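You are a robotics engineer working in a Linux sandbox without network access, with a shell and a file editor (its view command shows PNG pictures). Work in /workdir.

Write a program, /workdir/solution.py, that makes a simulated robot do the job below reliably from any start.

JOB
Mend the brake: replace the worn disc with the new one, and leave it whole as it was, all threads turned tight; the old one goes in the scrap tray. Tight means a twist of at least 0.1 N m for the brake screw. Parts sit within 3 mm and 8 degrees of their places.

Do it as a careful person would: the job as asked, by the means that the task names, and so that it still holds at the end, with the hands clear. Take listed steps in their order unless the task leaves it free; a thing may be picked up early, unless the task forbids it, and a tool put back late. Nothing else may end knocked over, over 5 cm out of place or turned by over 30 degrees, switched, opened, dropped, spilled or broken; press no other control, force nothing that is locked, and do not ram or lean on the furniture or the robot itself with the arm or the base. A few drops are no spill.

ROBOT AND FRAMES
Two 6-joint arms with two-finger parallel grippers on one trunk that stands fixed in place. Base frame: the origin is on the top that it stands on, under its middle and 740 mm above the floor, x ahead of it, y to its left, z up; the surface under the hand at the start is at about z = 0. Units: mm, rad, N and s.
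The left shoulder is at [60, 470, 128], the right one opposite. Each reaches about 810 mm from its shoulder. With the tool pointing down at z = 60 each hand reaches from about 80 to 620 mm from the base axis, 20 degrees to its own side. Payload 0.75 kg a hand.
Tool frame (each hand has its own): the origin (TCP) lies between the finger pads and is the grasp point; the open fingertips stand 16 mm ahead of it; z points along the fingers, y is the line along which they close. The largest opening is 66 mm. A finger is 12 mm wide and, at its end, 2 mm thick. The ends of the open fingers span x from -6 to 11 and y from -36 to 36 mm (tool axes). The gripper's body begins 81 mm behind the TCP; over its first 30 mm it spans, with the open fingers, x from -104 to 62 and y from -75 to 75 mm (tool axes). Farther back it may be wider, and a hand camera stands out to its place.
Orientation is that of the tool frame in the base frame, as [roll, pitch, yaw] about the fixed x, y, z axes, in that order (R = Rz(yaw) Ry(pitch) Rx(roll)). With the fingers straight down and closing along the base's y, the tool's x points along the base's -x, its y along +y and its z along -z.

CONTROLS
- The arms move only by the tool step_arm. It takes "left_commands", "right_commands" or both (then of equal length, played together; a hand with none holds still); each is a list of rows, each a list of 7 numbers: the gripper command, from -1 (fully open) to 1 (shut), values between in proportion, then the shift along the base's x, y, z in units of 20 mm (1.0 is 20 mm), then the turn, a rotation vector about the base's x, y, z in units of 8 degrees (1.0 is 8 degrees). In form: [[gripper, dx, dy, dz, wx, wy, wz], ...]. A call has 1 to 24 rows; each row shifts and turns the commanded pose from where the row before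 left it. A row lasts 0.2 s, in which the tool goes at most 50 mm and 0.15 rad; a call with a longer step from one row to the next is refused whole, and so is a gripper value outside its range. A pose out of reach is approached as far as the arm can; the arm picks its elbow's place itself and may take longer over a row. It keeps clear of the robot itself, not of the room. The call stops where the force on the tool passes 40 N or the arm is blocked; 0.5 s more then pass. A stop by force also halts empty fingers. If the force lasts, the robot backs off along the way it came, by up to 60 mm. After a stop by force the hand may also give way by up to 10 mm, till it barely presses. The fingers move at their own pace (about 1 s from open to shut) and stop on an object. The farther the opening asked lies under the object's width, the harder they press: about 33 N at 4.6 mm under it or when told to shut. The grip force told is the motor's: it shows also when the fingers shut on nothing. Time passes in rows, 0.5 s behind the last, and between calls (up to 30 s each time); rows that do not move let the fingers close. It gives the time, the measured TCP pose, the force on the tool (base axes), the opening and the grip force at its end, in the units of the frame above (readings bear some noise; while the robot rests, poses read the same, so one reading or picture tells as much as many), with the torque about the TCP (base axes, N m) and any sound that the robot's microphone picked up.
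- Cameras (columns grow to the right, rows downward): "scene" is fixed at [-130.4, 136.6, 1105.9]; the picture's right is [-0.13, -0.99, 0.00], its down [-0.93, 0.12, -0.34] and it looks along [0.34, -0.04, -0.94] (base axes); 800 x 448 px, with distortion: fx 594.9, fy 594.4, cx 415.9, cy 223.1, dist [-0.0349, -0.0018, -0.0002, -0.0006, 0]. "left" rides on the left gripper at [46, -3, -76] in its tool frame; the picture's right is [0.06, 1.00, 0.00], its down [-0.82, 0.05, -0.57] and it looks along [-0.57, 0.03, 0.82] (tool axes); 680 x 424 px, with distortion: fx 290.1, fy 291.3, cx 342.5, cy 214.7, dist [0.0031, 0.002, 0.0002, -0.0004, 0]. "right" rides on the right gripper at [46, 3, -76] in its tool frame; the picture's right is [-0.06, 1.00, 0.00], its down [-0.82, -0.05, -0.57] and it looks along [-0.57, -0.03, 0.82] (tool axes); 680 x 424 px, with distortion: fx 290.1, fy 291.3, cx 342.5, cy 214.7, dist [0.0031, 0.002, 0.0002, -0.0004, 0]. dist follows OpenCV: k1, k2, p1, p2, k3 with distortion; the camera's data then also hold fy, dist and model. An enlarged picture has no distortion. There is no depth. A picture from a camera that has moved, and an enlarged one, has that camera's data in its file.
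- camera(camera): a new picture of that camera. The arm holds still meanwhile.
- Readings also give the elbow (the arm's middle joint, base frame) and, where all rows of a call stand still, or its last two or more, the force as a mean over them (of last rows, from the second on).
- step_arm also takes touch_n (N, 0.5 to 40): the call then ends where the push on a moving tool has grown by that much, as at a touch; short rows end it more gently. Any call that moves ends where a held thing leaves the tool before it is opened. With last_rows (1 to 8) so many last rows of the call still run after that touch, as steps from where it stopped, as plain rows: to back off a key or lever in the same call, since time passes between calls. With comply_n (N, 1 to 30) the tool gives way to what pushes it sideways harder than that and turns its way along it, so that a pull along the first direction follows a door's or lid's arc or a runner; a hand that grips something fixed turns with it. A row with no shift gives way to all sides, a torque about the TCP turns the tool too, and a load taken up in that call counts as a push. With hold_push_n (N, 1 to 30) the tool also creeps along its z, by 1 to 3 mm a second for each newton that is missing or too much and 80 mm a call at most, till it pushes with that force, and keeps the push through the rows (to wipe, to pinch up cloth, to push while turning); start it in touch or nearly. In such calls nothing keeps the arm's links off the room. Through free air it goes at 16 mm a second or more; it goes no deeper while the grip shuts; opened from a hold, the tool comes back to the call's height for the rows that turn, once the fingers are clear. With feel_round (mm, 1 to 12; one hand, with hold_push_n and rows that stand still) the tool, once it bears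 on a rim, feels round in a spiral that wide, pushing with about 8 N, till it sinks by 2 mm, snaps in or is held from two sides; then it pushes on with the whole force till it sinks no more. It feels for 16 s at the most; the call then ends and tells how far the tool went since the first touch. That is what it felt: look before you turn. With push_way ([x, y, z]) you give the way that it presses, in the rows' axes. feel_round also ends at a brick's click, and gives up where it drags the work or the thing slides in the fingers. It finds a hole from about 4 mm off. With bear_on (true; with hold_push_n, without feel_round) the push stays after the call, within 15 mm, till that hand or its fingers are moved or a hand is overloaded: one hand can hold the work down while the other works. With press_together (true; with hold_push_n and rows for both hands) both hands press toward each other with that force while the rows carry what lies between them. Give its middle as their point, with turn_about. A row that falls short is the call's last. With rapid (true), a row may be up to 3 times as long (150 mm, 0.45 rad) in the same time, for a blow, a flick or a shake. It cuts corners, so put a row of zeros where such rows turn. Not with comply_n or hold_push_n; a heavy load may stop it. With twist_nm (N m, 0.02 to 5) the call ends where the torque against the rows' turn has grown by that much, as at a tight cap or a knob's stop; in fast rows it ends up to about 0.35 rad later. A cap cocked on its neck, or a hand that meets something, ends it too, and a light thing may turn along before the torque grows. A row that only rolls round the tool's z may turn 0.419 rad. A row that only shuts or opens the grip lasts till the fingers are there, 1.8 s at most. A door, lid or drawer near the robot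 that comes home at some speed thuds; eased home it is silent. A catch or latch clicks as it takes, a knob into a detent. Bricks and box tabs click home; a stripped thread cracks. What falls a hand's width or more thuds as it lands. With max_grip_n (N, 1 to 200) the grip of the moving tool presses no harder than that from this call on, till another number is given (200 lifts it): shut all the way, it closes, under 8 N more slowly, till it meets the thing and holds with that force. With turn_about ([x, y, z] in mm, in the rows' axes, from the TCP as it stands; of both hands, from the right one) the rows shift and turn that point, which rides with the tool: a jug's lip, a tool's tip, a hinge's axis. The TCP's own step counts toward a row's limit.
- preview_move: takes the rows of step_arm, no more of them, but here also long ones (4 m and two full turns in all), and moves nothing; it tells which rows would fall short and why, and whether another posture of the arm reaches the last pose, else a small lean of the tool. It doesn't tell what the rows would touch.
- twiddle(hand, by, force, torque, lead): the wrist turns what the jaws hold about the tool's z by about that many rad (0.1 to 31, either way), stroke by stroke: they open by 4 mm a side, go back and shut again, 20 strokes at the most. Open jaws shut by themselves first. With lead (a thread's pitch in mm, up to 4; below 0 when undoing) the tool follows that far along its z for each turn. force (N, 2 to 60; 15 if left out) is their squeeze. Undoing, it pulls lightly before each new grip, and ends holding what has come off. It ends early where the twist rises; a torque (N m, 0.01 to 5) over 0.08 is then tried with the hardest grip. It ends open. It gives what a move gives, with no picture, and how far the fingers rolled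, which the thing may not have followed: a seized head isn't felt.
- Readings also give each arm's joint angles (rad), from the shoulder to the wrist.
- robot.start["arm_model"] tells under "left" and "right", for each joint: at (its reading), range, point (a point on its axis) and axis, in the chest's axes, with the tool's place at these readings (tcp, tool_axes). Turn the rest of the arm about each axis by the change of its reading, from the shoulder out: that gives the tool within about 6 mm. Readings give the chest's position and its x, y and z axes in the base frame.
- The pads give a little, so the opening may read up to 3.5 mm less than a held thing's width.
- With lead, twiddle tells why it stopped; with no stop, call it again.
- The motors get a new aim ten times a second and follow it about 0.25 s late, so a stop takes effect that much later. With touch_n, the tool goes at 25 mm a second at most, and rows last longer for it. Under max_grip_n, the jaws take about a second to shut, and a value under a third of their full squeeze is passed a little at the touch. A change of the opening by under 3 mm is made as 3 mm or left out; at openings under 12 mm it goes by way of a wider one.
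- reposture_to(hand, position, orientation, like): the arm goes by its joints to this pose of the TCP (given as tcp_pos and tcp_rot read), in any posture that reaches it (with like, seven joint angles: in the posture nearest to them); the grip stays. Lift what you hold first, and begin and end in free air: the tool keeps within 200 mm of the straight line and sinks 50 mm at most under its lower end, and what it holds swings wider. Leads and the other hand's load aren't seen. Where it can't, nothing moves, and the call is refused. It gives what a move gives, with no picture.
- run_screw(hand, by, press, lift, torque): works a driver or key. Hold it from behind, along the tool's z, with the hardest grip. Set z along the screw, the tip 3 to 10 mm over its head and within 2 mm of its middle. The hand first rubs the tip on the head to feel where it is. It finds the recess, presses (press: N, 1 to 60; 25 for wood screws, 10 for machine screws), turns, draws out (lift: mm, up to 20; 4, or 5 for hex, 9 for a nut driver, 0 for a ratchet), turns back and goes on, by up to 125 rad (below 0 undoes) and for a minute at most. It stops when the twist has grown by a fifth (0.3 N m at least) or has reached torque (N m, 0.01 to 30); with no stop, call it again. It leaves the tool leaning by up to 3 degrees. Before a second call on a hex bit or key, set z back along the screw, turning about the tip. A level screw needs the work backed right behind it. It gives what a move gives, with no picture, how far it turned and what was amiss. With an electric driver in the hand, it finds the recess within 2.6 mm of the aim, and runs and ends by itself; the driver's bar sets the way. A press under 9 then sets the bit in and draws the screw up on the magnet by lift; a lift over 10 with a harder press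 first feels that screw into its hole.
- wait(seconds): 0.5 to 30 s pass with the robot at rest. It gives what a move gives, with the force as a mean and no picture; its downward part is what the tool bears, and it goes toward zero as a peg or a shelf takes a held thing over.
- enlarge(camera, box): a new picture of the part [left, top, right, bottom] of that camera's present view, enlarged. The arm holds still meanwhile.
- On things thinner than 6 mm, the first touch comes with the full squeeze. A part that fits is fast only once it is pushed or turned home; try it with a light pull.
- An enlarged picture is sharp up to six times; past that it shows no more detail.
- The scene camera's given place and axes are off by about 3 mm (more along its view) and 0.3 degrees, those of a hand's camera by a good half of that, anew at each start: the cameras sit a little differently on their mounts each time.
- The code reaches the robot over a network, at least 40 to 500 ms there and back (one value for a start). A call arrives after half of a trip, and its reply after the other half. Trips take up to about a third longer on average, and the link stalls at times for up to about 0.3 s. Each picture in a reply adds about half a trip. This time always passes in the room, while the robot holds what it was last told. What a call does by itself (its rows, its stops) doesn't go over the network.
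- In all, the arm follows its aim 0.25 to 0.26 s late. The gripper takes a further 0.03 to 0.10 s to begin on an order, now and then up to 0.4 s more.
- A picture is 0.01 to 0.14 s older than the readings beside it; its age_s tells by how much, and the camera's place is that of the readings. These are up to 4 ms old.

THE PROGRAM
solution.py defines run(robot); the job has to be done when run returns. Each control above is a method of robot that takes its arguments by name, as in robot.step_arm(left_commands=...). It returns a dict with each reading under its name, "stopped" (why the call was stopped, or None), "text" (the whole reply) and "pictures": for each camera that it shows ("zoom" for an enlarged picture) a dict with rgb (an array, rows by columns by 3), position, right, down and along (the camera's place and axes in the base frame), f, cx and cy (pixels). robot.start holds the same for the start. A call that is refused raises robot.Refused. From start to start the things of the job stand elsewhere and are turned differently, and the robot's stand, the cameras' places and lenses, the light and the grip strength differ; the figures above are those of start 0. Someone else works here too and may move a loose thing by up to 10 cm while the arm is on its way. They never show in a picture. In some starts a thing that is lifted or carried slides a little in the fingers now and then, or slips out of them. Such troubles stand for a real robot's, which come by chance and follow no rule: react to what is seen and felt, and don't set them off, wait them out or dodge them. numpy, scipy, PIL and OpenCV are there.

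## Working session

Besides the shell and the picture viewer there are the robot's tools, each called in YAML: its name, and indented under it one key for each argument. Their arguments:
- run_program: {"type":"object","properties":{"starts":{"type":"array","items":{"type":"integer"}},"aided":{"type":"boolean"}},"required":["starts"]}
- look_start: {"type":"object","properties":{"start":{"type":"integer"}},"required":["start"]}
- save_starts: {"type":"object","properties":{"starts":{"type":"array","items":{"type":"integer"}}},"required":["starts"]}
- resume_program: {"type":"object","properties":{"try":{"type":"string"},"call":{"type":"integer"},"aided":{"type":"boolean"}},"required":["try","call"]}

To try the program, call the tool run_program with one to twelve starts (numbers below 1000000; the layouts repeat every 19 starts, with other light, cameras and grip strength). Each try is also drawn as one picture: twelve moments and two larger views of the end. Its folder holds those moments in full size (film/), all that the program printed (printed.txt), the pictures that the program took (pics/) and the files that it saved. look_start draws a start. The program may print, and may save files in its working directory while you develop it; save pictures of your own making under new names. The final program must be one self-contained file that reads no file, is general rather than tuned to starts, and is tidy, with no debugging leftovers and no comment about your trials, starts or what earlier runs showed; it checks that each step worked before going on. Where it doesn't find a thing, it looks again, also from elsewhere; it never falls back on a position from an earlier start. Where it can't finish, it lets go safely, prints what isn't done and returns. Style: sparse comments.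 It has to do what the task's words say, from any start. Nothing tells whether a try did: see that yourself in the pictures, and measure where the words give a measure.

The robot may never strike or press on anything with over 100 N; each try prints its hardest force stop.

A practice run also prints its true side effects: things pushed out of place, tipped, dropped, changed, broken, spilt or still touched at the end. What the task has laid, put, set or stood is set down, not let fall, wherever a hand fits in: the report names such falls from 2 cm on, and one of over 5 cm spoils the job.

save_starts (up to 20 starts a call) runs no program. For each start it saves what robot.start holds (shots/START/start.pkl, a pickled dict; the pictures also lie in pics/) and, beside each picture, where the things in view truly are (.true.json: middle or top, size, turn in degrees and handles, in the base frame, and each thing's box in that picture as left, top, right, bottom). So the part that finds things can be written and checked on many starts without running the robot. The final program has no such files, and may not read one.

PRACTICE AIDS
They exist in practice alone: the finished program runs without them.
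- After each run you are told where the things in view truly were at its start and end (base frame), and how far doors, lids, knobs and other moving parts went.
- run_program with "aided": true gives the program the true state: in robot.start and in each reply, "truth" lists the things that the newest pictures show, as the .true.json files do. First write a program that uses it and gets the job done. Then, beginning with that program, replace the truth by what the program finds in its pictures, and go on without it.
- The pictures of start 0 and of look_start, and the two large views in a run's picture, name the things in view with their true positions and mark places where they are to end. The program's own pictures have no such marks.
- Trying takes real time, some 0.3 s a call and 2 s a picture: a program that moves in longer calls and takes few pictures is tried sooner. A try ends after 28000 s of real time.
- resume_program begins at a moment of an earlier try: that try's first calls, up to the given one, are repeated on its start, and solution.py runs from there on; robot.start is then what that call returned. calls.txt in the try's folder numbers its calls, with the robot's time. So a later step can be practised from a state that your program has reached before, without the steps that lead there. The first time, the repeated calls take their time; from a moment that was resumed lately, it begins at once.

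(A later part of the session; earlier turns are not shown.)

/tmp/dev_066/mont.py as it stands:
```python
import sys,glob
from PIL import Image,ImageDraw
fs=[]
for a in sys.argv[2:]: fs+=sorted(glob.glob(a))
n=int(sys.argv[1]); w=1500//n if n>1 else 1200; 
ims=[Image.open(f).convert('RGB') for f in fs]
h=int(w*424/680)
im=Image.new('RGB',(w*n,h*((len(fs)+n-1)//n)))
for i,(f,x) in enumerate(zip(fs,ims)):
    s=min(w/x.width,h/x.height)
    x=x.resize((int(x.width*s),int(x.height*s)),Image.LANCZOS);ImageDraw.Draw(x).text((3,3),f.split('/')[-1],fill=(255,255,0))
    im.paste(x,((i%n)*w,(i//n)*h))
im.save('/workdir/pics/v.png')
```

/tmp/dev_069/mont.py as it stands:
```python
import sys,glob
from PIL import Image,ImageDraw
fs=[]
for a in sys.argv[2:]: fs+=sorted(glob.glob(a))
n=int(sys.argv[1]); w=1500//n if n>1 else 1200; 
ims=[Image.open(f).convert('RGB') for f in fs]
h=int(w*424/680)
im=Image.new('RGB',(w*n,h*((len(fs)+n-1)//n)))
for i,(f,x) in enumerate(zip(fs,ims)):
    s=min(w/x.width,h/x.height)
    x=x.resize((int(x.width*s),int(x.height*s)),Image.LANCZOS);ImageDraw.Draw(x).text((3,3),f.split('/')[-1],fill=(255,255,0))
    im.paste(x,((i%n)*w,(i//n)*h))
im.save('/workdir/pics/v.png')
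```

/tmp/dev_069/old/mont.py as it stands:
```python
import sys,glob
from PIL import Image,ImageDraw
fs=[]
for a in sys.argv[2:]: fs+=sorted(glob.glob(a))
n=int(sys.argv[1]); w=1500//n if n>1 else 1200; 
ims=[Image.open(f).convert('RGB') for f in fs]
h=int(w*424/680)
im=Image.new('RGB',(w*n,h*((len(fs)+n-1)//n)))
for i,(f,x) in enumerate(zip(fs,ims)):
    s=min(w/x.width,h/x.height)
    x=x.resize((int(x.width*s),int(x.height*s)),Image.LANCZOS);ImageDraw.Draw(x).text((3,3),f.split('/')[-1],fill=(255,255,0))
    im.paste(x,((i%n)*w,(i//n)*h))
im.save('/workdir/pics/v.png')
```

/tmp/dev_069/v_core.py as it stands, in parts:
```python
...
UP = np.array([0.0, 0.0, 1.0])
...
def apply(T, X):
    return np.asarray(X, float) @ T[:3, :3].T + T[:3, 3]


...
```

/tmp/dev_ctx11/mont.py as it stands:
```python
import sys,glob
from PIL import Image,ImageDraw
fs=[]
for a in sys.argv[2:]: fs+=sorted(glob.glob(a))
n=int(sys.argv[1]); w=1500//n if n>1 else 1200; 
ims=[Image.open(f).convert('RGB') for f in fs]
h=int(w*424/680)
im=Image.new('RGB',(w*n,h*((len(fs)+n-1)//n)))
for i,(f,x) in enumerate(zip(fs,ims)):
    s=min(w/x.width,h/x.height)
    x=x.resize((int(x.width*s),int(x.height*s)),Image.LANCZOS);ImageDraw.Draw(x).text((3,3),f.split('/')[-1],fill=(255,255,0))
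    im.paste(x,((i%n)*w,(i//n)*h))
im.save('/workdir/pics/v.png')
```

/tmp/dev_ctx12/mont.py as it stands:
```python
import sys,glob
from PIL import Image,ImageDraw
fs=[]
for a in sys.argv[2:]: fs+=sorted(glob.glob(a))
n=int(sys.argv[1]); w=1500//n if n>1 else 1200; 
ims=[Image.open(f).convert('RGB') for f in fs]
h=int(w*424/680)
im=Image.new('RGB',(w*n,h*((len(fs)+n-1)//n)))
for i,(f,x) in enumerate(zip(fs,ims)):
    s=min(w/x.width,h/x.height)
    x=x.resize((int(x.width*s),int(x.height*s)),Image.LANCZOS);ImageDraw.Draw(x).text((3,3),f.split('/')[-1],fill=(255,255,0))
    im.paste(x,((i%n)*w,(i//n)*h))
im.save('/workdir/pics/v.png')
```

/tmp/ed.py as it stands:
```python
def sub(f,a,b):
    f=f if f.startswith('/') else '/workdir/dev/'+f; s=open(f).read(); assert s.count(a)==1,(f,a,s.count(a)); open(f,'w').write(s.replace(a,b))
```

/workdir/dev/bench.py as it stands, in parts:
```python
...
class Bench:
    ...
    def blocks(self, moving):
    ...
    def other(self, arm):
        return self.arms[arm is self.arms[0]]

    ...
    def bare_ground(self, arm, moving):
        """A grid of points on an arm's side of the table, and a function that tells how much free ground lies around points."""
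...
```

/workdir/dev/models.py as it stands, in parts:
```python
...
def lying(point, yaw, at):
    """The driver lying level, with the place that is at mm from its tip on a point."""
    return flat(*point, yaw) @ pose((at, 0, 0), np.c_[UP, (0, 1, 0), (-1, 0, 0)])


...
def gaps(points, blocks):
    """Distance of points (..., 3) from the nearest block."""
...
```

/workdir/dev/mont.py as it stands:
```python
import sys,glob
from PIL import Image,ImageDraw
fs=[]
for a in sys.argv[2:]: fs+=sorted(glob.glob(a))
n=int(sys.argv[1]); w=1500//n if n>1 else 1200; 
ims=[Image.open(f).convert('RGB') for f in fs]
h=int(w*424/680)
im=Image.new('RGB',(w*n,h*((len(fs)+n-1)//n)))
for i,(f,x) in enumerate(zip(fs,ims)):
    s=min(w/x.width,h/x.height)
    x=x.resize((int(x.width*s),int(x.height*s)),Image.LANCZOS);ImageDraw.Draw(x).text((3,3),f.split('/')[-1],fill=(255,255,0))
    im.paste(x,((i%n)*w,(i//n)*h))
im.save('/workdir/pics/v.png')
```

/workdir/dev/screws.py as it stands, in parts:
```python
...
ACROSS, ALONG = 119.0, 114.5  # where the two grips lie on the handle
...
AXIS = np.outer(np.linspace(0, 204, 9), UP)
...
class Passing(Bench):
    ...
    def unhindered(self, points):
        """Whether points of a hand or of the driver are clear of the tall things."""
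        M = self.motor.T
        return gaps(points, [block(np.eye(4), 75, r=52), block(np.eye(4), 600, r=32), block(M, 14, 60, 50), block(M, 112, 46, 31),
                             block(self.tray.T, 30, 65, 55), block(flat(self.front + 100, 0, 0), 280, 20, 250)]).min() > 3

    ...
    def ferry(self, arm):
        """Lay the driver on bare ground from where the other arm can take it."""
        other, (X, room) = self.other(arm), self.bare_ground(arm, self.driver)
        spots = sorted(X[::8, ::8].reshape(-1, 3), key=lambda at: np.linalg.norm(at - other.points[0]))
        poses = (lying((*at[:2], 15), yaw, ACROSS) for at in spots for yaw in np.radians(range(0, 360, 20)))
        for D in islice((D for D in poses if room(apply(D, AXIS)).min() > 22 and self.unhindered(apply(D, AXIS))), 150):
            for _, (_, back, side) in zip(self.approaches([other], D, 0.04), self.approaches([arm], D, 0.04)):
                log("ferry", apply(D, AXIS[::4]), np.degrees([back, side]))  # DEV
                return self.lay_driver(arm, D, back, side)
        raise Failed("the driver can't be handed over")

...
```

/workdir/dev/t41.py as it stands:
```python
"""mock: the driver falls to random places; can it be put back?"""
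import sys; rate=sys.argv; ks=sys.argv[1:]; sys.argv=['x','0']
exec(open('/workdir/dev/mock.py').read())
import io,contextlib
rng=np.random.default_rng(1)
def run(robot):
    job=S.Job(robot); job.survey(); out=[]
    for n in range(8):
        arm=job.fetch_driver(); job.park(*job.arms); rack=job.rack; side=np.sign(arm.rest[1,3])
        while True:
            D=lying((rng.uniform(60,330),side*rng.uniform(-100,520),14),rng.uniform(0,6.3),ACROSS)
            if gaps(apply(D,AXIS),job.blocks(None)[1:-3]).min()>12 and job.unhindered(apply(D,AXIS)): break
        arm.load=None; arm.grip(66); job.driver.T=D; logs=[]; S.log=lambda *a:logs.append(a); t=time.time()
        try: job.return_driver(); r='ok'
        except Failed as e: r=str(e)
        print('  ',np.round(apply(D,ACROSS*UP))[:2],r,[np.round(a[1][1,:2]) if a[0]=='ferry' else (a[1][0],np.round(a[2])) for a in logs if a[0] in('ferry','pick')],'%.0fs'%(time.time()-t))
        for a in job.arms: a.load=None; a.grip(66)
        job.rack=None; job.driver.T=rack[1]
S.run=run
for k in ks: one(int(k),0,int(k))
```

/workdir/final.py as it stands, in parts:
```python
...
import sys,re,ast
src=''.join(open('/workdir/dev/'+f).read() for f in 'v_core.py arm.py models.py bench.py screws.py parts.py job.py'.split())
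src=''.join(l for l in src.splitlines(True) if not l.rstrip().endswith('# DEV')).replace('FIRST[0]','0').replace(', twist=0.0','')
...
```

```bash
cd /workdir && cat dev/arm.py
```

```text
# ---------------------------------------------------------------- arms

JOINTS = [0, 1, 3, 4, 5, 6]
FRICTION_BAND = np.array([6, 13, 5, 4, 3, 6]) * 1e-3
DROOP = np.array([0, -10, -6, 0, -2, 0]) * 1e-3
STIFFNESS = np.array([80, 220, 220, 20, 40, 10]) * 1e3  # N mm per rad
SHOULDER_DRAG = 1100.0  # N mm of friction that show in the force reading
DOUBT = np.array([0.02, 0.012, 0.008, 0.04, 0.04, 0.04, 5, 8, 2])  # how far the joints (rad) and the arm's place (mm) may be off
SWING = (-1.11, 1.334)  # beyond this the shoulder meets the trunk
OPEN = 66.0
TIP, PAD = 17.0, 3.4  # the middle of the pads' ends, along the tool's z and x
FINGERTIPS = np.array([0, 0, TIP])
UPPER, FORE, WRIST, KINK = 305.94, 300.0, 200.0, 0.1974  # link lengths; the upper arm's bend


class Failed(Exception):
    """A step did not work."""


def hand_pose(tip, yaw):
    """The tool pointing down with its fingertips at tip and its camera toward yaw."""
    return flat(*tip, yaw) @ pose(FINGERTIPS, np.diag([1.0, -1.0, -1.0]))


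def leaning(point, toward, tilt, inset):
    """A hand that leans toward an azimuth about its closing line, with the camera on the high side
    (tilt > 0) or the low one. The fingers' lowest corner is level with point, inset past it."""
    way = np.array([np.cos(toward), np.sin(toward), 0])
    R = rot(abs(tilt) * np.cross(UP, way)) @ hand_pose((0, 0, 0), toward + np.pi * (tilt >= 0))[:3, :3]
    return pose(point + inset * way - R @ (-1.8 if tilt >= 0 else 8.55, 0, TIP), R)


def tip_of(T):
    return apply(T, FINGERTIPS)


def finger_points(width, heights):
    """Points on the fingers' skin at some distances from their tips."""
    s = np.array(heights, float)[:, None]
    u, v = np.array([[0, .25, .5, .75, 1, 1, 1, .75, .5, .25, 0, 0], [0, 0, 0, 0, 0, .5, 1, 1, 1, 1, 1, .5]])
    x = (-1.8 - 0.33 * s) * (1 - u) + (8.55 + 0.2 * s) * u
    one = np.stack([x, width / 2 + np.minimum(1.65 + 0.45 * s, 32) * v, TIP - s + 0 * u], -1).reshape(-1, 3)
    return np.vstack([one, one * (1, -1, 1)])


BODY_POINTS = np.array([(x, y, z) for x in np.linspace(-104, 62, 9) for y in np.linspace(-75, 75, 9) for z in (-81, -111)])


def finger_edges(width):
    line = np.array([[-10.4, 2.5, -9], [-1.8, 0, 16], [8.55, 0, 16], [8.55, 1.65, 16], [13.5, 12.6, -9]])
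    return [Rim("finger", (line + (0, width / 2, 0)) * (1, side, 1), closed=False) for side in (1, -1)]


def finger_bulk(width):
    corners = np.array([[-1.9, -0.2, 16.2], [8.7, -0.2, 16.2], [8.7, 1.9, 16.2], [-1.9, 1.9, 16.2],
                        [-20, 3, -45], [21, 3, -45], [21, 30, -45], [-20, 30, -45]])
    root = np.array([[x, y, z] for x in (-20, 22) for y in (3, 32) for z in (-36, -52)])
    return [Solid("finger", [(c + (0, width / 2, 0)) * (1, side, 1)]) for side in (1, -1) for c in (corners, root)]


def line(start, end, pace=35.0, turn=0.13):
    shift, v = end[:3, 3] - start[:3, 3], rotvec(end[:3, :3] @ start[:3, :3].T)
    if np.linalg.norm(shift) < 0.5 and np.linalg.norm(np.cross(v, start[:3, 2])) < 0.005:
        turn = 0.412
    n = int(max(1, np.ceil(np.linalg.norm(shift) / pace), np.ceil(np.linalg.norm(v) / turn)))
    return [pose(start[:3, 3] + shift * k / n, rot(v * k / n) @ start[:3, :3]) for k in range(1, n + 1)]


class Arm(Camera):
    """One arm. Poses given to it are true ones; offset and shift hold what its readings miss."""

    def __init__(self, robot, side):
        super().__init__(robot, side)
        model = robot.start["arm_model"][side]
        chest = pose(robot.start["chest position"], Rotation.from_matrix(np.transpose(robot.start["chest axes"])).as_matrix())
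        self.zero = np.array(model["at"])[JOINTS]
        self.limits = np.array(model["range"])[JOINTS] + (0.01, -0.01)
        self.limits[0] = SWING
        self.points = apply(chest, np.array(model["point"])[JOINTS])
        self.axes = unit(np.array(model["axis"])[JOINTS]) @ chest[:3, :3].T
        self.home = chest @ pose(model["tcp"], Rotation.from_matrix(np.transpose(model["tool_axes"])).as_matrix())
        self.spin = np.sign(self.axes[5] @ self.home[:3, 2])
        self.offset, self.shift, self.trusted = np.zeros(6), np.zeros(3), False
        self.droop = DROOP
        self.opening = OPEN
        self.focus = FINGERTIPS
        self.load, self.hold = None, None  # the thing in the hand, and its pose there
        self.take(robot.start)
        self.aim, self.astray = self.read, True  # the commanded pose, and whether it is in doubt
        self.rest = hand_pose((280, 0.96 * self.points[0, 1], 310), np.pi)
        self.calibrate()

    def forward(self, q, jacobian=False):
        T, points, axes = np.eye(4), [], []
        for p, a, R in zip(self.points, self.axes, rot(self.axes * (q - self.zero)[:, None])):
            points.append(apply(T, p))
            axes.append(T[:3, :3] @ a)
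            T = T @ pose(p - R @ p, R)
        T = T @ self.home
        if jacobian:
            return T, np.vstack([np.cross(axes, T[:3, 3] - np.array(points)).T, np.transpose(axes)])
        return T

    def command(self, q):
        return self.forward(np.clip(q, *self.limits.T))

    def solve(self, T, q):
        q = np.array(q, float)
        for _ in range(40):
            now, J = self.forward(q, True)
            e = np.r_[T[:3, 3] - now[:3, 3], rotvec(T[:3, :3] @ now[:3, :3].T)]
            if np.abs(e).max() < 1e-5:
                break
            step = np.linalg.lstsq(J, e, rcond=None)[0]
            q += step * min(1.0, 0.4 / np.abs(step).max())
        return q

    def take(self, reply):
        self.reply, s = reply, self.side
        self.read = pose(reply[s + "_tcp_pos"], Rotation.from_euler("xyz", reply[s + "_tcp_rot"]).as_matrix())
        self.q = self.solve(self.read, np.array(reply[s + "_joint angles"])[JOINTS])
        self.width = reply[s + "_grip_width"]
        self.force = np.array(reply.get(s + "_mean force", reply[s + "_ft_force"]))
        self.twist = np.array(reply[s + "_torque"]) @ self.read[:3, 2]
        self.stopped = reply["stopped"]

    def pose_at(self, q):
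        return pose(self.shift) @ self.forward(q + self.offset)

    @property
    def true(self):
        return self.pose_at(self.q)

    @property
    def tip(self):
        return tip_of(self.true)

    @property
    def roll(self):
        return self.spin * self.q[5]

    @property
    def eye(self):
        return self.true @ self.mount

    @property
    def asked(self):
        """The joints of the commanded pose."""
        return self.solve(self.aim, self.q)

    @property
    def leverage(self):
        """How the working point and the tool's axes move with each joint."""
        T, J = self.forward(self.q + self.offset, True)
        J[:3] += np.cross(J[3:].T, T[:3, :3] @ self.focus).T
        return J

    @property
    def bias(self):
        """How far each joint's command has to lie from where it is to stay."""
        return self.droop + (self.load.weight * self.leverage[2] / STIFFNESS if self.load else 0)

    def correct(self, T):
        for _ in range(4):
            now, J = self.true, np.c_[self.forward(self.q + self.offset, True)[1], np.eye(6, 3)]
            step = DOUBT * (np.linalg.pinv(J * DOUBT) @ np.r_[T[:3, 3] - now[:3, 3], rotvec(T[:3, :3] @ now[:3, :3].T)])
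            self.offset, self.shift, self.trusted = self.offset + step[:6], self.shift + step[6:], True

    def joints_for(self, T, near=None):
        return self.solve(pose(-self.shift) @ T, (self.q if near is None else near) + self.offset) - self.offset

    def reach(self, T, spare=0.0):
        """Joint readings for a pose, or None where it is too near the arm's limits."""
        x, y, h = T[:3, 3] - WRIST * T[:3, 2] - self.points[1] - self.shift
        r, azimuth = np.hypot(x, y), np.arctan2(y, x)
        d, swing = np.hypot(r, h), self.axes[0, 2] * azimuth
        if not (SWING[0] + spare < swing - self.offset[0] < SWING[1] - spare and 190 < d < 580 - 400 * spare):
            return None
        upper = np.arctan2(r, h) - np.arccos((UPPER ** 2 + d * d - FORE ** 2) / (2 * UPPER * d))
        fore = np.arctan2(r, h) + np.arccos((FORE ** 2 + d * d - UPPER ** 2) / (2 * FORE * d))
        R = rot((0, -fore, 0)) @ rot((0, 0, -azimuth)) @ T[:3, :3]
        q = np.array([swing, upper - KINK, fore - upper + KINK, self.spin * np.arctan2(R[1, 2], R[0, 2]),
                      np.arccos(np.clip(R[2, 2], -1, 1)), self.spin * np.arctan2(R[2, 1], -R[2, 0])]) - self.offset
        q[5] = wrap(q[5])
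        free = np.all((np.abs(q - self.limits.mean(1)) < np.ptp(self.limits, axis=1) / 2 - 0.07 - spare)[1:])
        return q if free and q[4] > 0.27 + spare else None

    def first(self, poses, spare=0.0):
        """The first of some poses that is within reach, else the last."""
        return next((T for T in poses if self.reach(T, spare) is not None), poses[-1])

    def stance(self, point, focus, roll=0.0, spare=0.01):
        """The most upright pose within reach that brings a point of the tool to a place."""
        def joints(R, focus):
            T = pose(point - R @ focus, R)
            q = self.reach(T, spare)
            return self.reach(rolled(T, 1), spare) if q is None else q

        for tilt in np.radians(np.arange(0, 40, 0.5)):
            for toward in np.radians(np.arange(0, 360, 10)):
                q = joints(leaning(np.zeros(3), toward, tilt, 0)[:3, :3], focus * UP)
                if q is not None:
                    R = self.pose_at(np.r_[q[:5], roll * self.spin])[:3, :3]
                    if joints(R, focus) is not None:
                        return pose(point - R @ focus, R)
        raise Failed("a place is out of reach")

    def play(self, aims, **options):
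        """Go through commanded poses, in as many rows as they need. False if that was cut short."""
        aims = [P for start, end in zip([self.aim] + aims, aims) for P in line(start, end, 48, 0.145)]
        for first in range(0, len(aims), 24):
            rows, last = [], self.aim
            for aim in aims[first:first + 24]:
                turn = np.degrees(rotvec(aim[:3, :3] @ last[:3, :3].T)) / 8
                row = [1 - 2 * self.opening / OPEN, *(aim[:3, 3] - last[:3, 3]) / 20, *turn]
                rows.append([round(float(x), 6) for x in row])
                last = aim
            self.take(self.robot.step_arm(**{self.side + "_commands": rows}, **options))
            self.aim, self.astray = (self.read, True) if self.stopped else (last, self.astray)
            note(self)  # DEV
            if self.load and (self.width < self.load.narrowest or "left the tool" in (self.stopped or "")):
                lost, self.load = self.load, None
                lost.T = self.true @ self.hold
                raise Failed(f"the {lost.name} slipped out of the hand")
            if self.stopped and not options:
                raise Failed(self.stopped)
            if self.stopped:
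                return False
            if "out of reach" in self.reply["text"]:
                self.reposture(self.q + self.bias)
                return False
        return True

    def learn(self, change):
        self.droop = DROOP + np.clip(self.droop + change - DROOP, -0.025, 0.025)

    def move(self, T, pace=35.0):
        q = self.joints_for(T)
        lead = FRICTION_BAND * np.clip((q - self.q) / 0.01, -1, 1) * 0.8
        aims = line(self.aim, self.command(q + self.bias + lead), pace)
        before = self.q
        if self.play(aims + aims[-1:] * (len(aims) > 1)):
            self.learn(np.clip(q - self.q, -0.015, 0.015) * 0.4 * (np.abs(q - before) > 0.03))

    def follow(self, poses):
        """Go through close-set poses, leading each joint across its friction band."""
        aims, last = [self.aim], self.q
        for T in poses:
            q = self.joints_for(T, last)
            lead = FRICTION_BAND * np.clip((q - last) / 0.004, -1, 1) * 0.7
            aims.append(self.command(q + self.bias + lead))
            last = q
        return self.play(aims[1:] + aims[-1:])

    def wind(self, roll, pace=0.41, **options):
        """Turn the wrist alone to a roll."""
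        q = self.asked
        angles = np.linspace(q[5], self.spin * roll, 2 + int(abs(self.spin * roll - q[5]) / pace))
        return self.play([self.command(np.r_[q[:5], angle]) for angle in angles[1:]], **options)

    def above(self, T, by):
        """The pose from which sinking leads to T."""
        return self.pose_at(self.joints_for(T) + by * np.eye(6)[1] / self.leverage[2, 1])

    def sink(self, by, q=None):
        """Go down (or up) by the shoulder alone; friction keeps the other joints where they are, or at q."""
        lift = np.eye(6)[1] / self.leverage[2, 1]
        start = np.where(lift, self.q, self.q if q is None else q) + self.bias - np.sign(by * lift) * FRICTION_BAND
        return self.play([self.command(start - z * lift) for z in np.r_[np.linspace(0, by, 2 + int(abs(by) / 3)), by]])

    def creep(self, T, push):
        """Sink to T in steps (or rise, with a push below 0). False where something holds against that push."""
        q, way, lever = self.q, np.sign(push), abs(self.leverage[2, 1])
        step = pace = np.clip(0.013 * lever, 3, 4.5)
        while (left := -way * self.miss(T)[0][2]) > 0:
            self.sink(way * step, q)
            borne = way * (self.force[2] + (self.load.weight if self.load else 0)) - SHOULDER_DRAG / lever
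            note(self, "lower", self.miss(T)[0], self.force, "L %.0f step %.1f borne %.1f" % (lever, step, borne))  # DEV
            if left + way * self.miss(T)[0][2] > 1:
                step = pace
            elif borne > abs(push) or step > pace + 0.03 * lever:
                return False
            else:
                step += 0.007 * lever
        return True

    def reposture(self, q):
        """Go by the joints. This also fixes the commanded pose where it is not known."""
        q = np.clip(q, *(self.limits + (0.02, -0.02)).T)
        aim = self.forward(q)
        angles = Rotation.from_matrix(aim[:3, :3]).as_euler("xyz")
        self.take(self.robot.reposture_to(hand=self.side, position=aim[:3, 3].tolist(), orientation=angles.tolist(),
                                          like=np.insert(q, 2, 0).tolist()))
        self.aim, self.astray = (self.read, True) if self.stopped else (aim, False)
        note(self)  # DEV

    def lifted(self, q, level):
        """Joint readings with the hand and its load raised above level: straight up, or else by the shoulder."""
        load = [apply(self.hold, self.load.corners)] if self.load else []
        points = np.vstack([finger_points(self.opening, [0]), BODY_POINTS, *load])
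        for _ in range(2):
            T = self.pose_at(q)
            short = max(0, level - apply(T, points)[:, 2].min())
            if self.reach(raised(T, short), -0.01) is None:
                q = q + short * np.eye(6)[1] / self.forward(q, True)[1][2, 1]
            else:
                q = self.joints_for(raised(T, short), q)
        return q

    def travel(self, T, level=135.0, pace=35.0):
        """Go to T by the joints, keeping above level."""
        if self.reach(T, -0.03) is None:
            raise Failed("a place is out of reach")
        last = self.lifted(self.reach(T, -0.03), level)
        for _ in range(3):
            aims, first = [self.aim], self.lifted(self.q, level)
            for q in np.linspace(first, last, int(2 + np.abs(last - first)[:5].max() / 0.12 + abs(last - first)[5] / 0.5)):
                aims += line(aims[-1], self.command(self.lifted(q, level) + self.bias), pace)
            if self.play(aims[1:] + aims[-1:]) or np.linalg.norm(self.tip - tip_of(self.pose_at(last))) < 25:
                if self.astray or np.abs(self.asked - self.q - self.bias).max() > 0.045:
                    self.reposture(self.q + self.bias)
                return self.move(T, pace)
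        raise Failed("the arm does not get through")

    def grip(self, opening):
        self.opening = opening
        self.play([self.aim])
        return self.width

    def limit_grip(self, force):
        self.play([self.aim] * 2, max_grip_n=force)

    def miss(self, T):
        """How far the working point (mm) and the tool's axes (degrees) are from a pose."""
        now = self.true
        return apply(T, self.focus) - apply(now, self.focus), np.degrees(rotvec(T[:3, :3] @ now[:3, :3].T))

    def settle(self, T, across=0.6, along=1.0, angle=0.8, tries=14):
        """Bring the hand to a pose in free air, leading each joint across its friction band."""
        droop = self.droop
        for n in range(tries):
            d, a = self.miss(T)
            slack = 1 + max(0, n - tries / 2) / tries * 2
            if np.hypot(*d[:2]) < across * slack and abs(d[2]) < along * slack and np.abs(a).max() < angle * slack:
                note(self, n, d, a)  # DEV
                return True
            scale = 1 / np.r_[across, across, along, np.radians([angle] * 3)]
            J, e = self.leverage * scale[:, None], np.r_[d, np.radians(a)] * scale
            best = None
            for code in range(1, 64):
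                used = [j for j in range(6) if code >> j & 1]
                step = np.linalg.lstsq(J[:, used], e, rcond=None)[0]
                cost = np.sum((J[:, used] @ step - e) ** 2) + np.sum((J[:, used] * 0.0015) ** 2)
                if best is None or cost < best[0]:
                    best = cost, used, step
            step = np.zeros(6)
            step[best[1]] = best[2]
            wanted, way = self.q + step, np.sign(step)
            push = self.command(wanted + self.bias + way * FRICTION_BAND)
            before = self.q
            if not self.play([push]) or np.linalg.norm(self.force) > 22:
                break
            short = np.clip(wanted - self.q, -0.012, 0.012)
            stuck = (way != 0) & (np.abs(self.q - before) < 0.001)
            self.learn(np.where(way != 0, 0.5 * short + stuck * way * 0.001, 0.3 * short))
        note(self, "unsettled", *self.miss(T))  # DEV
        self.droop = (droop + self.droop) / 2
        return False

    def picture(self, around=None, margin=1.15):
        view = super().picture(around, margin)
        view.blind = cv2.dilate(silhouette(view, self.true, finger_bulk(self.width)), np.ones((7, 7)))
        return view

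    def calibrate(self):
        """Find where the camera really sits from the outline of the open fingers."""
        T, share, _ = fit_pose([self.lens], finger_edges(self.width), self.read, (4, 4, 4, 0.01, 0.01, 0.01),
                               reaches=(24, 8, 2))
        self.mount = inv(T if share > 0.7 else self.read) @ self.lens.T
```

```bash
cd /workdir && cat > /tmp/e1.py <<'E'
import sys; sys.path.insert(0,'/tmp')
from ed import sub
sub('screws.py','''        other, (X, room) = self.other(arm), self.bare_ground(arm, self.driver)
        spots = sorted(X[::8, ::8].reshape(-1, 3), key=lambda at: np.linalg.norm(at - other.points[0]))
        poses = (lying((*at[:2], 15), yaw, ACROSS) for at in spots for yaw in np.radians(range(0, 360, 20)))
        for D in islice((D for D in poses if room(apply(D, AXIS)).min() > 22 and self.unhindered(apply(D, AXIS))), 150):
''','''        other, (X, room), blocks = self.other(arm), self.bare_ground(arm, self.driver), self.blocks(None)[1:]
        spots = sorted(X[::8, ::8].reshape(-1, 3), key=lambda at: np.linalg.norm(at - other.points[0]))
        poses = (lying((*at[:2], 15), yaw, ACROSS) for at in spots for yaw in np.radians(range(0, 360, 20)))
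        for D in islice((D for D in poses if room(apply(D, AXIS[4:])).min() > 18 and gaps(apply(D, AXIS[:5]) - 10 * UP, blocks).min() > 10), 150):
''')
E
python /tmp/e1.py && ./mk.sh "" bench.py screws.py parts.py job.py && time python dev/t41.py 4 0 1 2>&1 | cut -c1-200
```

```text
   [ 198. -489.] the driver can't be handed over [('r', array([ 0., -9.]))] 8s
   [ 320. -349.] the driver can't be handed over [('r', array([ 0., -1.]))] 7s
   [ 270. -280.] the driver can't be handed over [('r', array([  0., -24.]))] 9s
   [ 198. -217.] the driver can't be handed over [('r', array([ 0., -1.]))] 6s
   [ 293. -443.] the driver can't be handed over [('r', array([0., 0.]))] 6s
   [ 254. -418.] the driver can't be handed over [('r', array([0., 0.]))] 7s
   [ 283. -449.] the driver can't be handed over [('r', array([0., 0.]))] 9s
   [ 256. -305.] the driver can't be handed over [('r', array([ 0., 12.]))] 7s
== layout 4 sim 793 s, 515 calls, cpu 63 s {1: 0.0, -1: 0.0} []
   [ 294. -292.] the driver can't be handed over [('r', array([  0., -12.]))] 2s
   [248.  20.] ok [('l', array([0., 0.]))] 1s
   [ 218. -421.] the driver can't be handed over [('r', array([0., 1.]))] 1s
   [ 322. -380.] the driver can't be handed over [('r', array([0., 0.]))] 2s
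   [ 265. -270.] the driver can't be handed over [('r', array([  0., -12.]))] 2s
   [289.  23.] ok [('l', array([ 25., -34.]))] 1s
   [ 229. -330.] the driver can't be handed over [('r', array([0., 0.]))] 1s
   [ 193. -502.] the driver can't be handed over [('r', array([  0., -10.]))] 1s
== layout 0 sim 834 s, 537 calls, cpu 14 s {1: 0.0, -1: 0.0} []
   [304.  90.] ok [('l', array([0., 0.]))] 0s
   [ 181. -131.] the driver can't be handed over [('r', array([ 0., 15.]))] 3s
   [ 94. -38.] the driver can't be handed over [('r', array([ 5., 31.]))] 2s
   [ 293. -354.] the driver can't be handed over [('r', array([0., 0.]))] 5s
   [ 69. -16.] ok [('l', array([10., 37.]))] 1s
   [72. -8.] the driver is out of reach [] 0s
   [ 205. -180.] ok [('l', array([ 0., 34.]))] 1s
   [ 318. -394.] the driver can't be handed over [('r', array([0., 0.]))] 6s
== layout 1 sim 827 s, 535 calls, cpu 22 s {1: 0.0, -1: 0.0} []
real	1m39.334s
user	1m37.403s
sys	0m0.708s
```

```bash
cd /workdir && ls shots/4 shots/4/pics 2>/dev/null | head; python dev/mont.py 2 $(ls shots/4/pics/*scene*.png | head -1) $(ls shots/0/pics/*scene*.png| head -1) $(ls shots/1/pics/*scene*.png| head -1) $(ls shots/10/pics/*scene*.png| head -1)
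```

```text
shots/4:
pics
start.pkl

shots/4/pics:
000_left.json
000_left.png
000_left.true.json
000_right.json
000_right.png
```

View /workdir/pics/v.png

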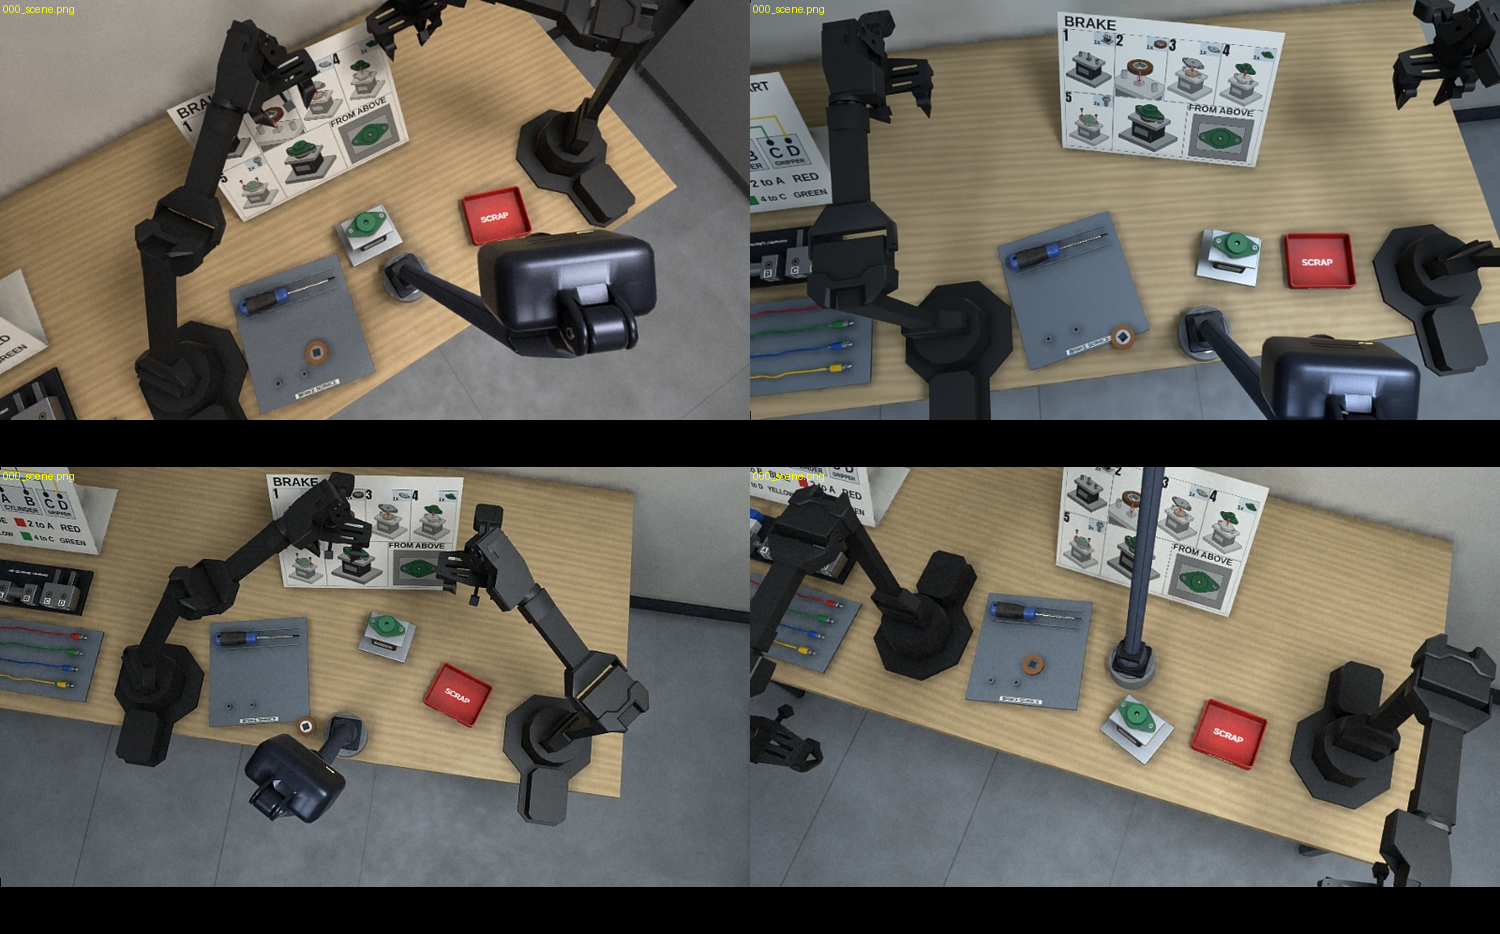

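```bash
cd /workdir && sed -n 1,135p dev/v_core.py; cat dev/x29.py dev/dbg.py; grep -n "" runs/072_start99/calls.txt | sed -n 235,262p | cut -c1-150
```

```text
from contextlib import suppress
from copy import copy
from itertools import islice, product

import cv2
import numpy as np
from scipy.spatial import ConvexHull
from scipy.spatial.transform import Rotation

# ---------------------------------------------------------------- geometry

UP = np.array([0.0, 0.0, 1.0])


def pose(p=(0, 0, 0), R=None):
    T = np.eye(4)
    T[:3, 3] = p
    if R is not None:
        T[:3, :3] = R
    return T


def rot(v):
    return Rotation.from_rotvec(v).as_matrix()


def rotvec(R):
    return Rotation.from_matrix(R[:3, :3]).as_rotvec()


def flat(x, y, z, yaw=0.0):
    return pose((x, y, z), rot((0, 0, yaw)))


def inv(T):
    return pose(-T[:3, :3].T @ T[:3, 3], T[:3, :3].T)


def apply(T, X):
    return np.asarray(X, float) @ T[:3, :3].T + T[:3, 3]


def unit(v):
    return v / (np.linalg.norm(v, axis=-1, keepdims=True) + 1e-12)


def wrap(a, period=2 * np.pi):
    return (a + period / 2) % period - period / 2


def raised(T, by):
    return pose(by * UP) @ T


def backed(T, by):
    return T @ pose(-by * UP)


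def rolled(T, by):
    return T @ flat(0, 0, 0, by)


def spun(T, point, by):
    """T turned about the vertical through a point of its own."""
    at = pose(apply(T, point))
    return at @ flat(0, 0, 0, by) @ inv(at) @ T


def facing(T, way):
    """T turned about its own z till its x points along way as nearly as it can."""
    x, y, _ = way @ T[:3, :3]
    return rolled(T, np.arctan2(y, x))


def heading(T):
    return np.arctan2(T[1, 0], T[0, 0])


def lean(T):
    return np.degrees(np.arccos(min(1.0, abs(T[2, 2]))))


# ---------------------------------------------------------------- shapes


def circle(r, z, x=0.0, y=0.0, n=48):
    a = np.arange(n) * 2 * np.pi / n
    return np.c_[x + r * np.cos(a), y + r * np.sin(a), np.full(n, z)]


def oblong(a, b, z):
    return np.array([[a, b, z], [-a, b, z], [-a, -b, z], [a, -b, z]], float)


class Solid:
    """A convex piece: it gives an outline and hides what lies behind it."""

    def __init__(self, name, points, weight=1.0):
        hull = ConvexHull(np.vstack(points))
        self.name, self.weight = name, weight
        self.points = hull.points[hull.vertices]
        self.planes = np.unique(hull.equations.round(5), axis=0)

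    def outline(self, eye_T):
        P = apply(eye_T, self.points)
        if P[:, 2].min() < 3:
            return None
        flat_points = (P[:, :2] / P[:, 2:] * 1000).astype(np.float32)
        order = cv2.convexHull(flat_points, returnPoints=False).ravel()
        return self.points[np.r_[order, order[0]]]

    def hides(self, eye, X, grow):
        a = self.planes[:, :3] @ eye + self.planes[:, 3] - grow
        b = (X - eye) @ self.planes[:, :3].T
        t = -a / np.where(np.abs(b) < 1e-9, 1e-9, b)
        enter = np.where(b < 0, t, 0).max(1)
        leave = np.where(b >= 0, t, 9).min(1)
        return (enter < leave) & (enter < 1 - (2 * max(grow, 0) + 0.3) / np.linalg.norm(X - eye, axis=1))


class Rim:
    """An edge drawn on a body, closed unless told otherwise."""

    def __init__(self, name, points, weight=1.0, closed=True):
        self.name, self.weight = name, weight
        self.points = np.vstack([points, points[:1]]) if closed else np.array(points, float)

    def outline(self, eye_T):
        return self.points if apply(eye_T, self.points)[:, 2].min() > 3 else None


def drum(name, r, z0, z1, x=0.0, bevel=0.0, weight=1.0, n=48):
    return Solid(name, [circle(r - c, z, x, n=n) for c, z in
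                        ((0, z0), (0, z1 - bevel), (bevel, z1))], weight)



def run(robot):
    job = load(robot, "066_start67/step4", 299)
    for arm in job.arms:
        arm.reposture(arm.q + DROOP)
    FIRST[0] = 3
    job.steps = job.steps[:7]
    print(job.work())


import traceback
STOP = [False]; FIRST = [0]; TWIST = [0]; TWISTS = [0]
LOGF = open("log.txt", "w")
def log(*a): print(*a, file=LOGF, flush=True)
def true_screw(S):
    s = [t for t in truth(TRUTH[0], "brake screw") if np.linalg.norm(t["centre"][:2] - S[:2]) < 25] if "truth" in TRUTH[0] else []
    return (s[0]["centre"], s[0]["yaw"], s[0].get("tilt")) if s else None
TRUTH = [None]
class Spy:
    def __init__(self, robot): self.r = robot; self.start = robot.start; TRUTH[0] = robot.start; self.Refused = robot.Refused
    @property
    def _n(self): return self.r._n
    def __getattr__(self, k):
        f = getattr(self.r, k)
        def g(*a, **kw):
            o = f(*a, **kw)
            if o.get("truth"): TRUTH[0] = o
            return o
        return g

SKIP = ("robot", "reply", "lens", "load", "guesses", "body")
def things_of(job): return {k: v for k, v in job.__dict__.items() if isinstance(v, Thing) and k != "busy"}
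def save(name, job):
    state = {k: v for k, v in job.__dict__.items() if k not in ("robot", "arms", "scene", "steps") and not isinstance(v, Thing)}
    state["lost"] = [k for k, v in things_of(job).items() if v.lost]
    state["layers"] = [p.name for p in job.layers]; state["screws"] = [dict(s.__dict__) for s in job.screws]
    if state["rack"]: state["rack"] = (job.arms.index(state["rack"][0]),) + state["rack"][1:]
    arms = [({k: v for k, v in a.__dict__.items() if k not in SKIP}, [k for k, v in things_of(job).items() if v is a.load]) for a in job.arms]
    start = {k: v for k, v in job.robot.start.items()}
    pickle.dump((state, arms, {k: (v.T, getattr(v, "seated", None)) for k, v in things_of(job).items()}, start), open(name + ".pkl", "wb"))
    print("saved", name, "at", job.robot._n - 1 + BASE[0], "t", max(a.reply["clock"] for a in job.arms))
    log("saved", name, "at", job.robot._n - 1 + BASE[0], "t", max(a.reply["clock"] for a in job.arms))
BASE = [0]
def load(robot, path, call=0):
    state, arms, things, start = pickle.load(open("/workdir/runs/" + path + ".pkl", "rb")); BASE[0] = call
    now = robot.start; robot = Spy(robot); robot.start = start
    job = Job(robot)
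    job.layers[:] = [getattr(job, n) for n in state.pop("layers", ["cover"])]
    for s, d in zip(job.screws, state.pop("screws", [])): s.__dict__.update(d)
    for k in state.pop("lost", []): getattr(job, k).lost = True
    job.__dict__.update(state)
    if job.rack: job.rack = (job.arms[job.rack[0]],) + job.rack[1:]
    for k, T in things.items():
        getattr(job, k).T = T[0] if isinstance(T, tuple) else T
        getattr(job, k).seated = T[1]
    job.seat(job.worn, job.worn.seated)
    for a, (d, held) in zip(job.arms, arms):
        d.pop('bias', 0); a.__dict__.update(d); a.reply = now; a.load = getattr(job, held[0]) if held else None
        if a.side + "_tcp_pos" in now: a.take(now)
    return job
235:235 372.7 s step_arm
236:236 374.1 s step_arm
237:237 375.6 s step_arm
238:238 378.0 s step_arm
239:239 378.0 s enlarge
240:240 381.5 s step_arm
241:241 382.9 s step_arm
242:242 383.9 s step_arm
243:243 384.6 s step_arm
244:244 386.0 s step_arm
245:245 387.4 s step_arm
246:246 388.8 s step_arm
247:247 390.2 s step_arm
248:248 391.6 s step_arm
249:249 392.6 s step_arm
250:250 394.1 s step_arm
251:251 394.2 s enlarge
252:252 399.7 s step_arm
253:253 400.9 s step_arm
254:254 401.7 s step_arm
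255:255 405.0 s step_arm
256:256 406.0 s step_arm
257:257 408.2 s step_arm
258:258 411.6 s step_arm
259:259 412.4 s reposture_to
260:260 413.1 s step_arm
261:261 413.2 s camera
262:262 413.3 s enlarge
```

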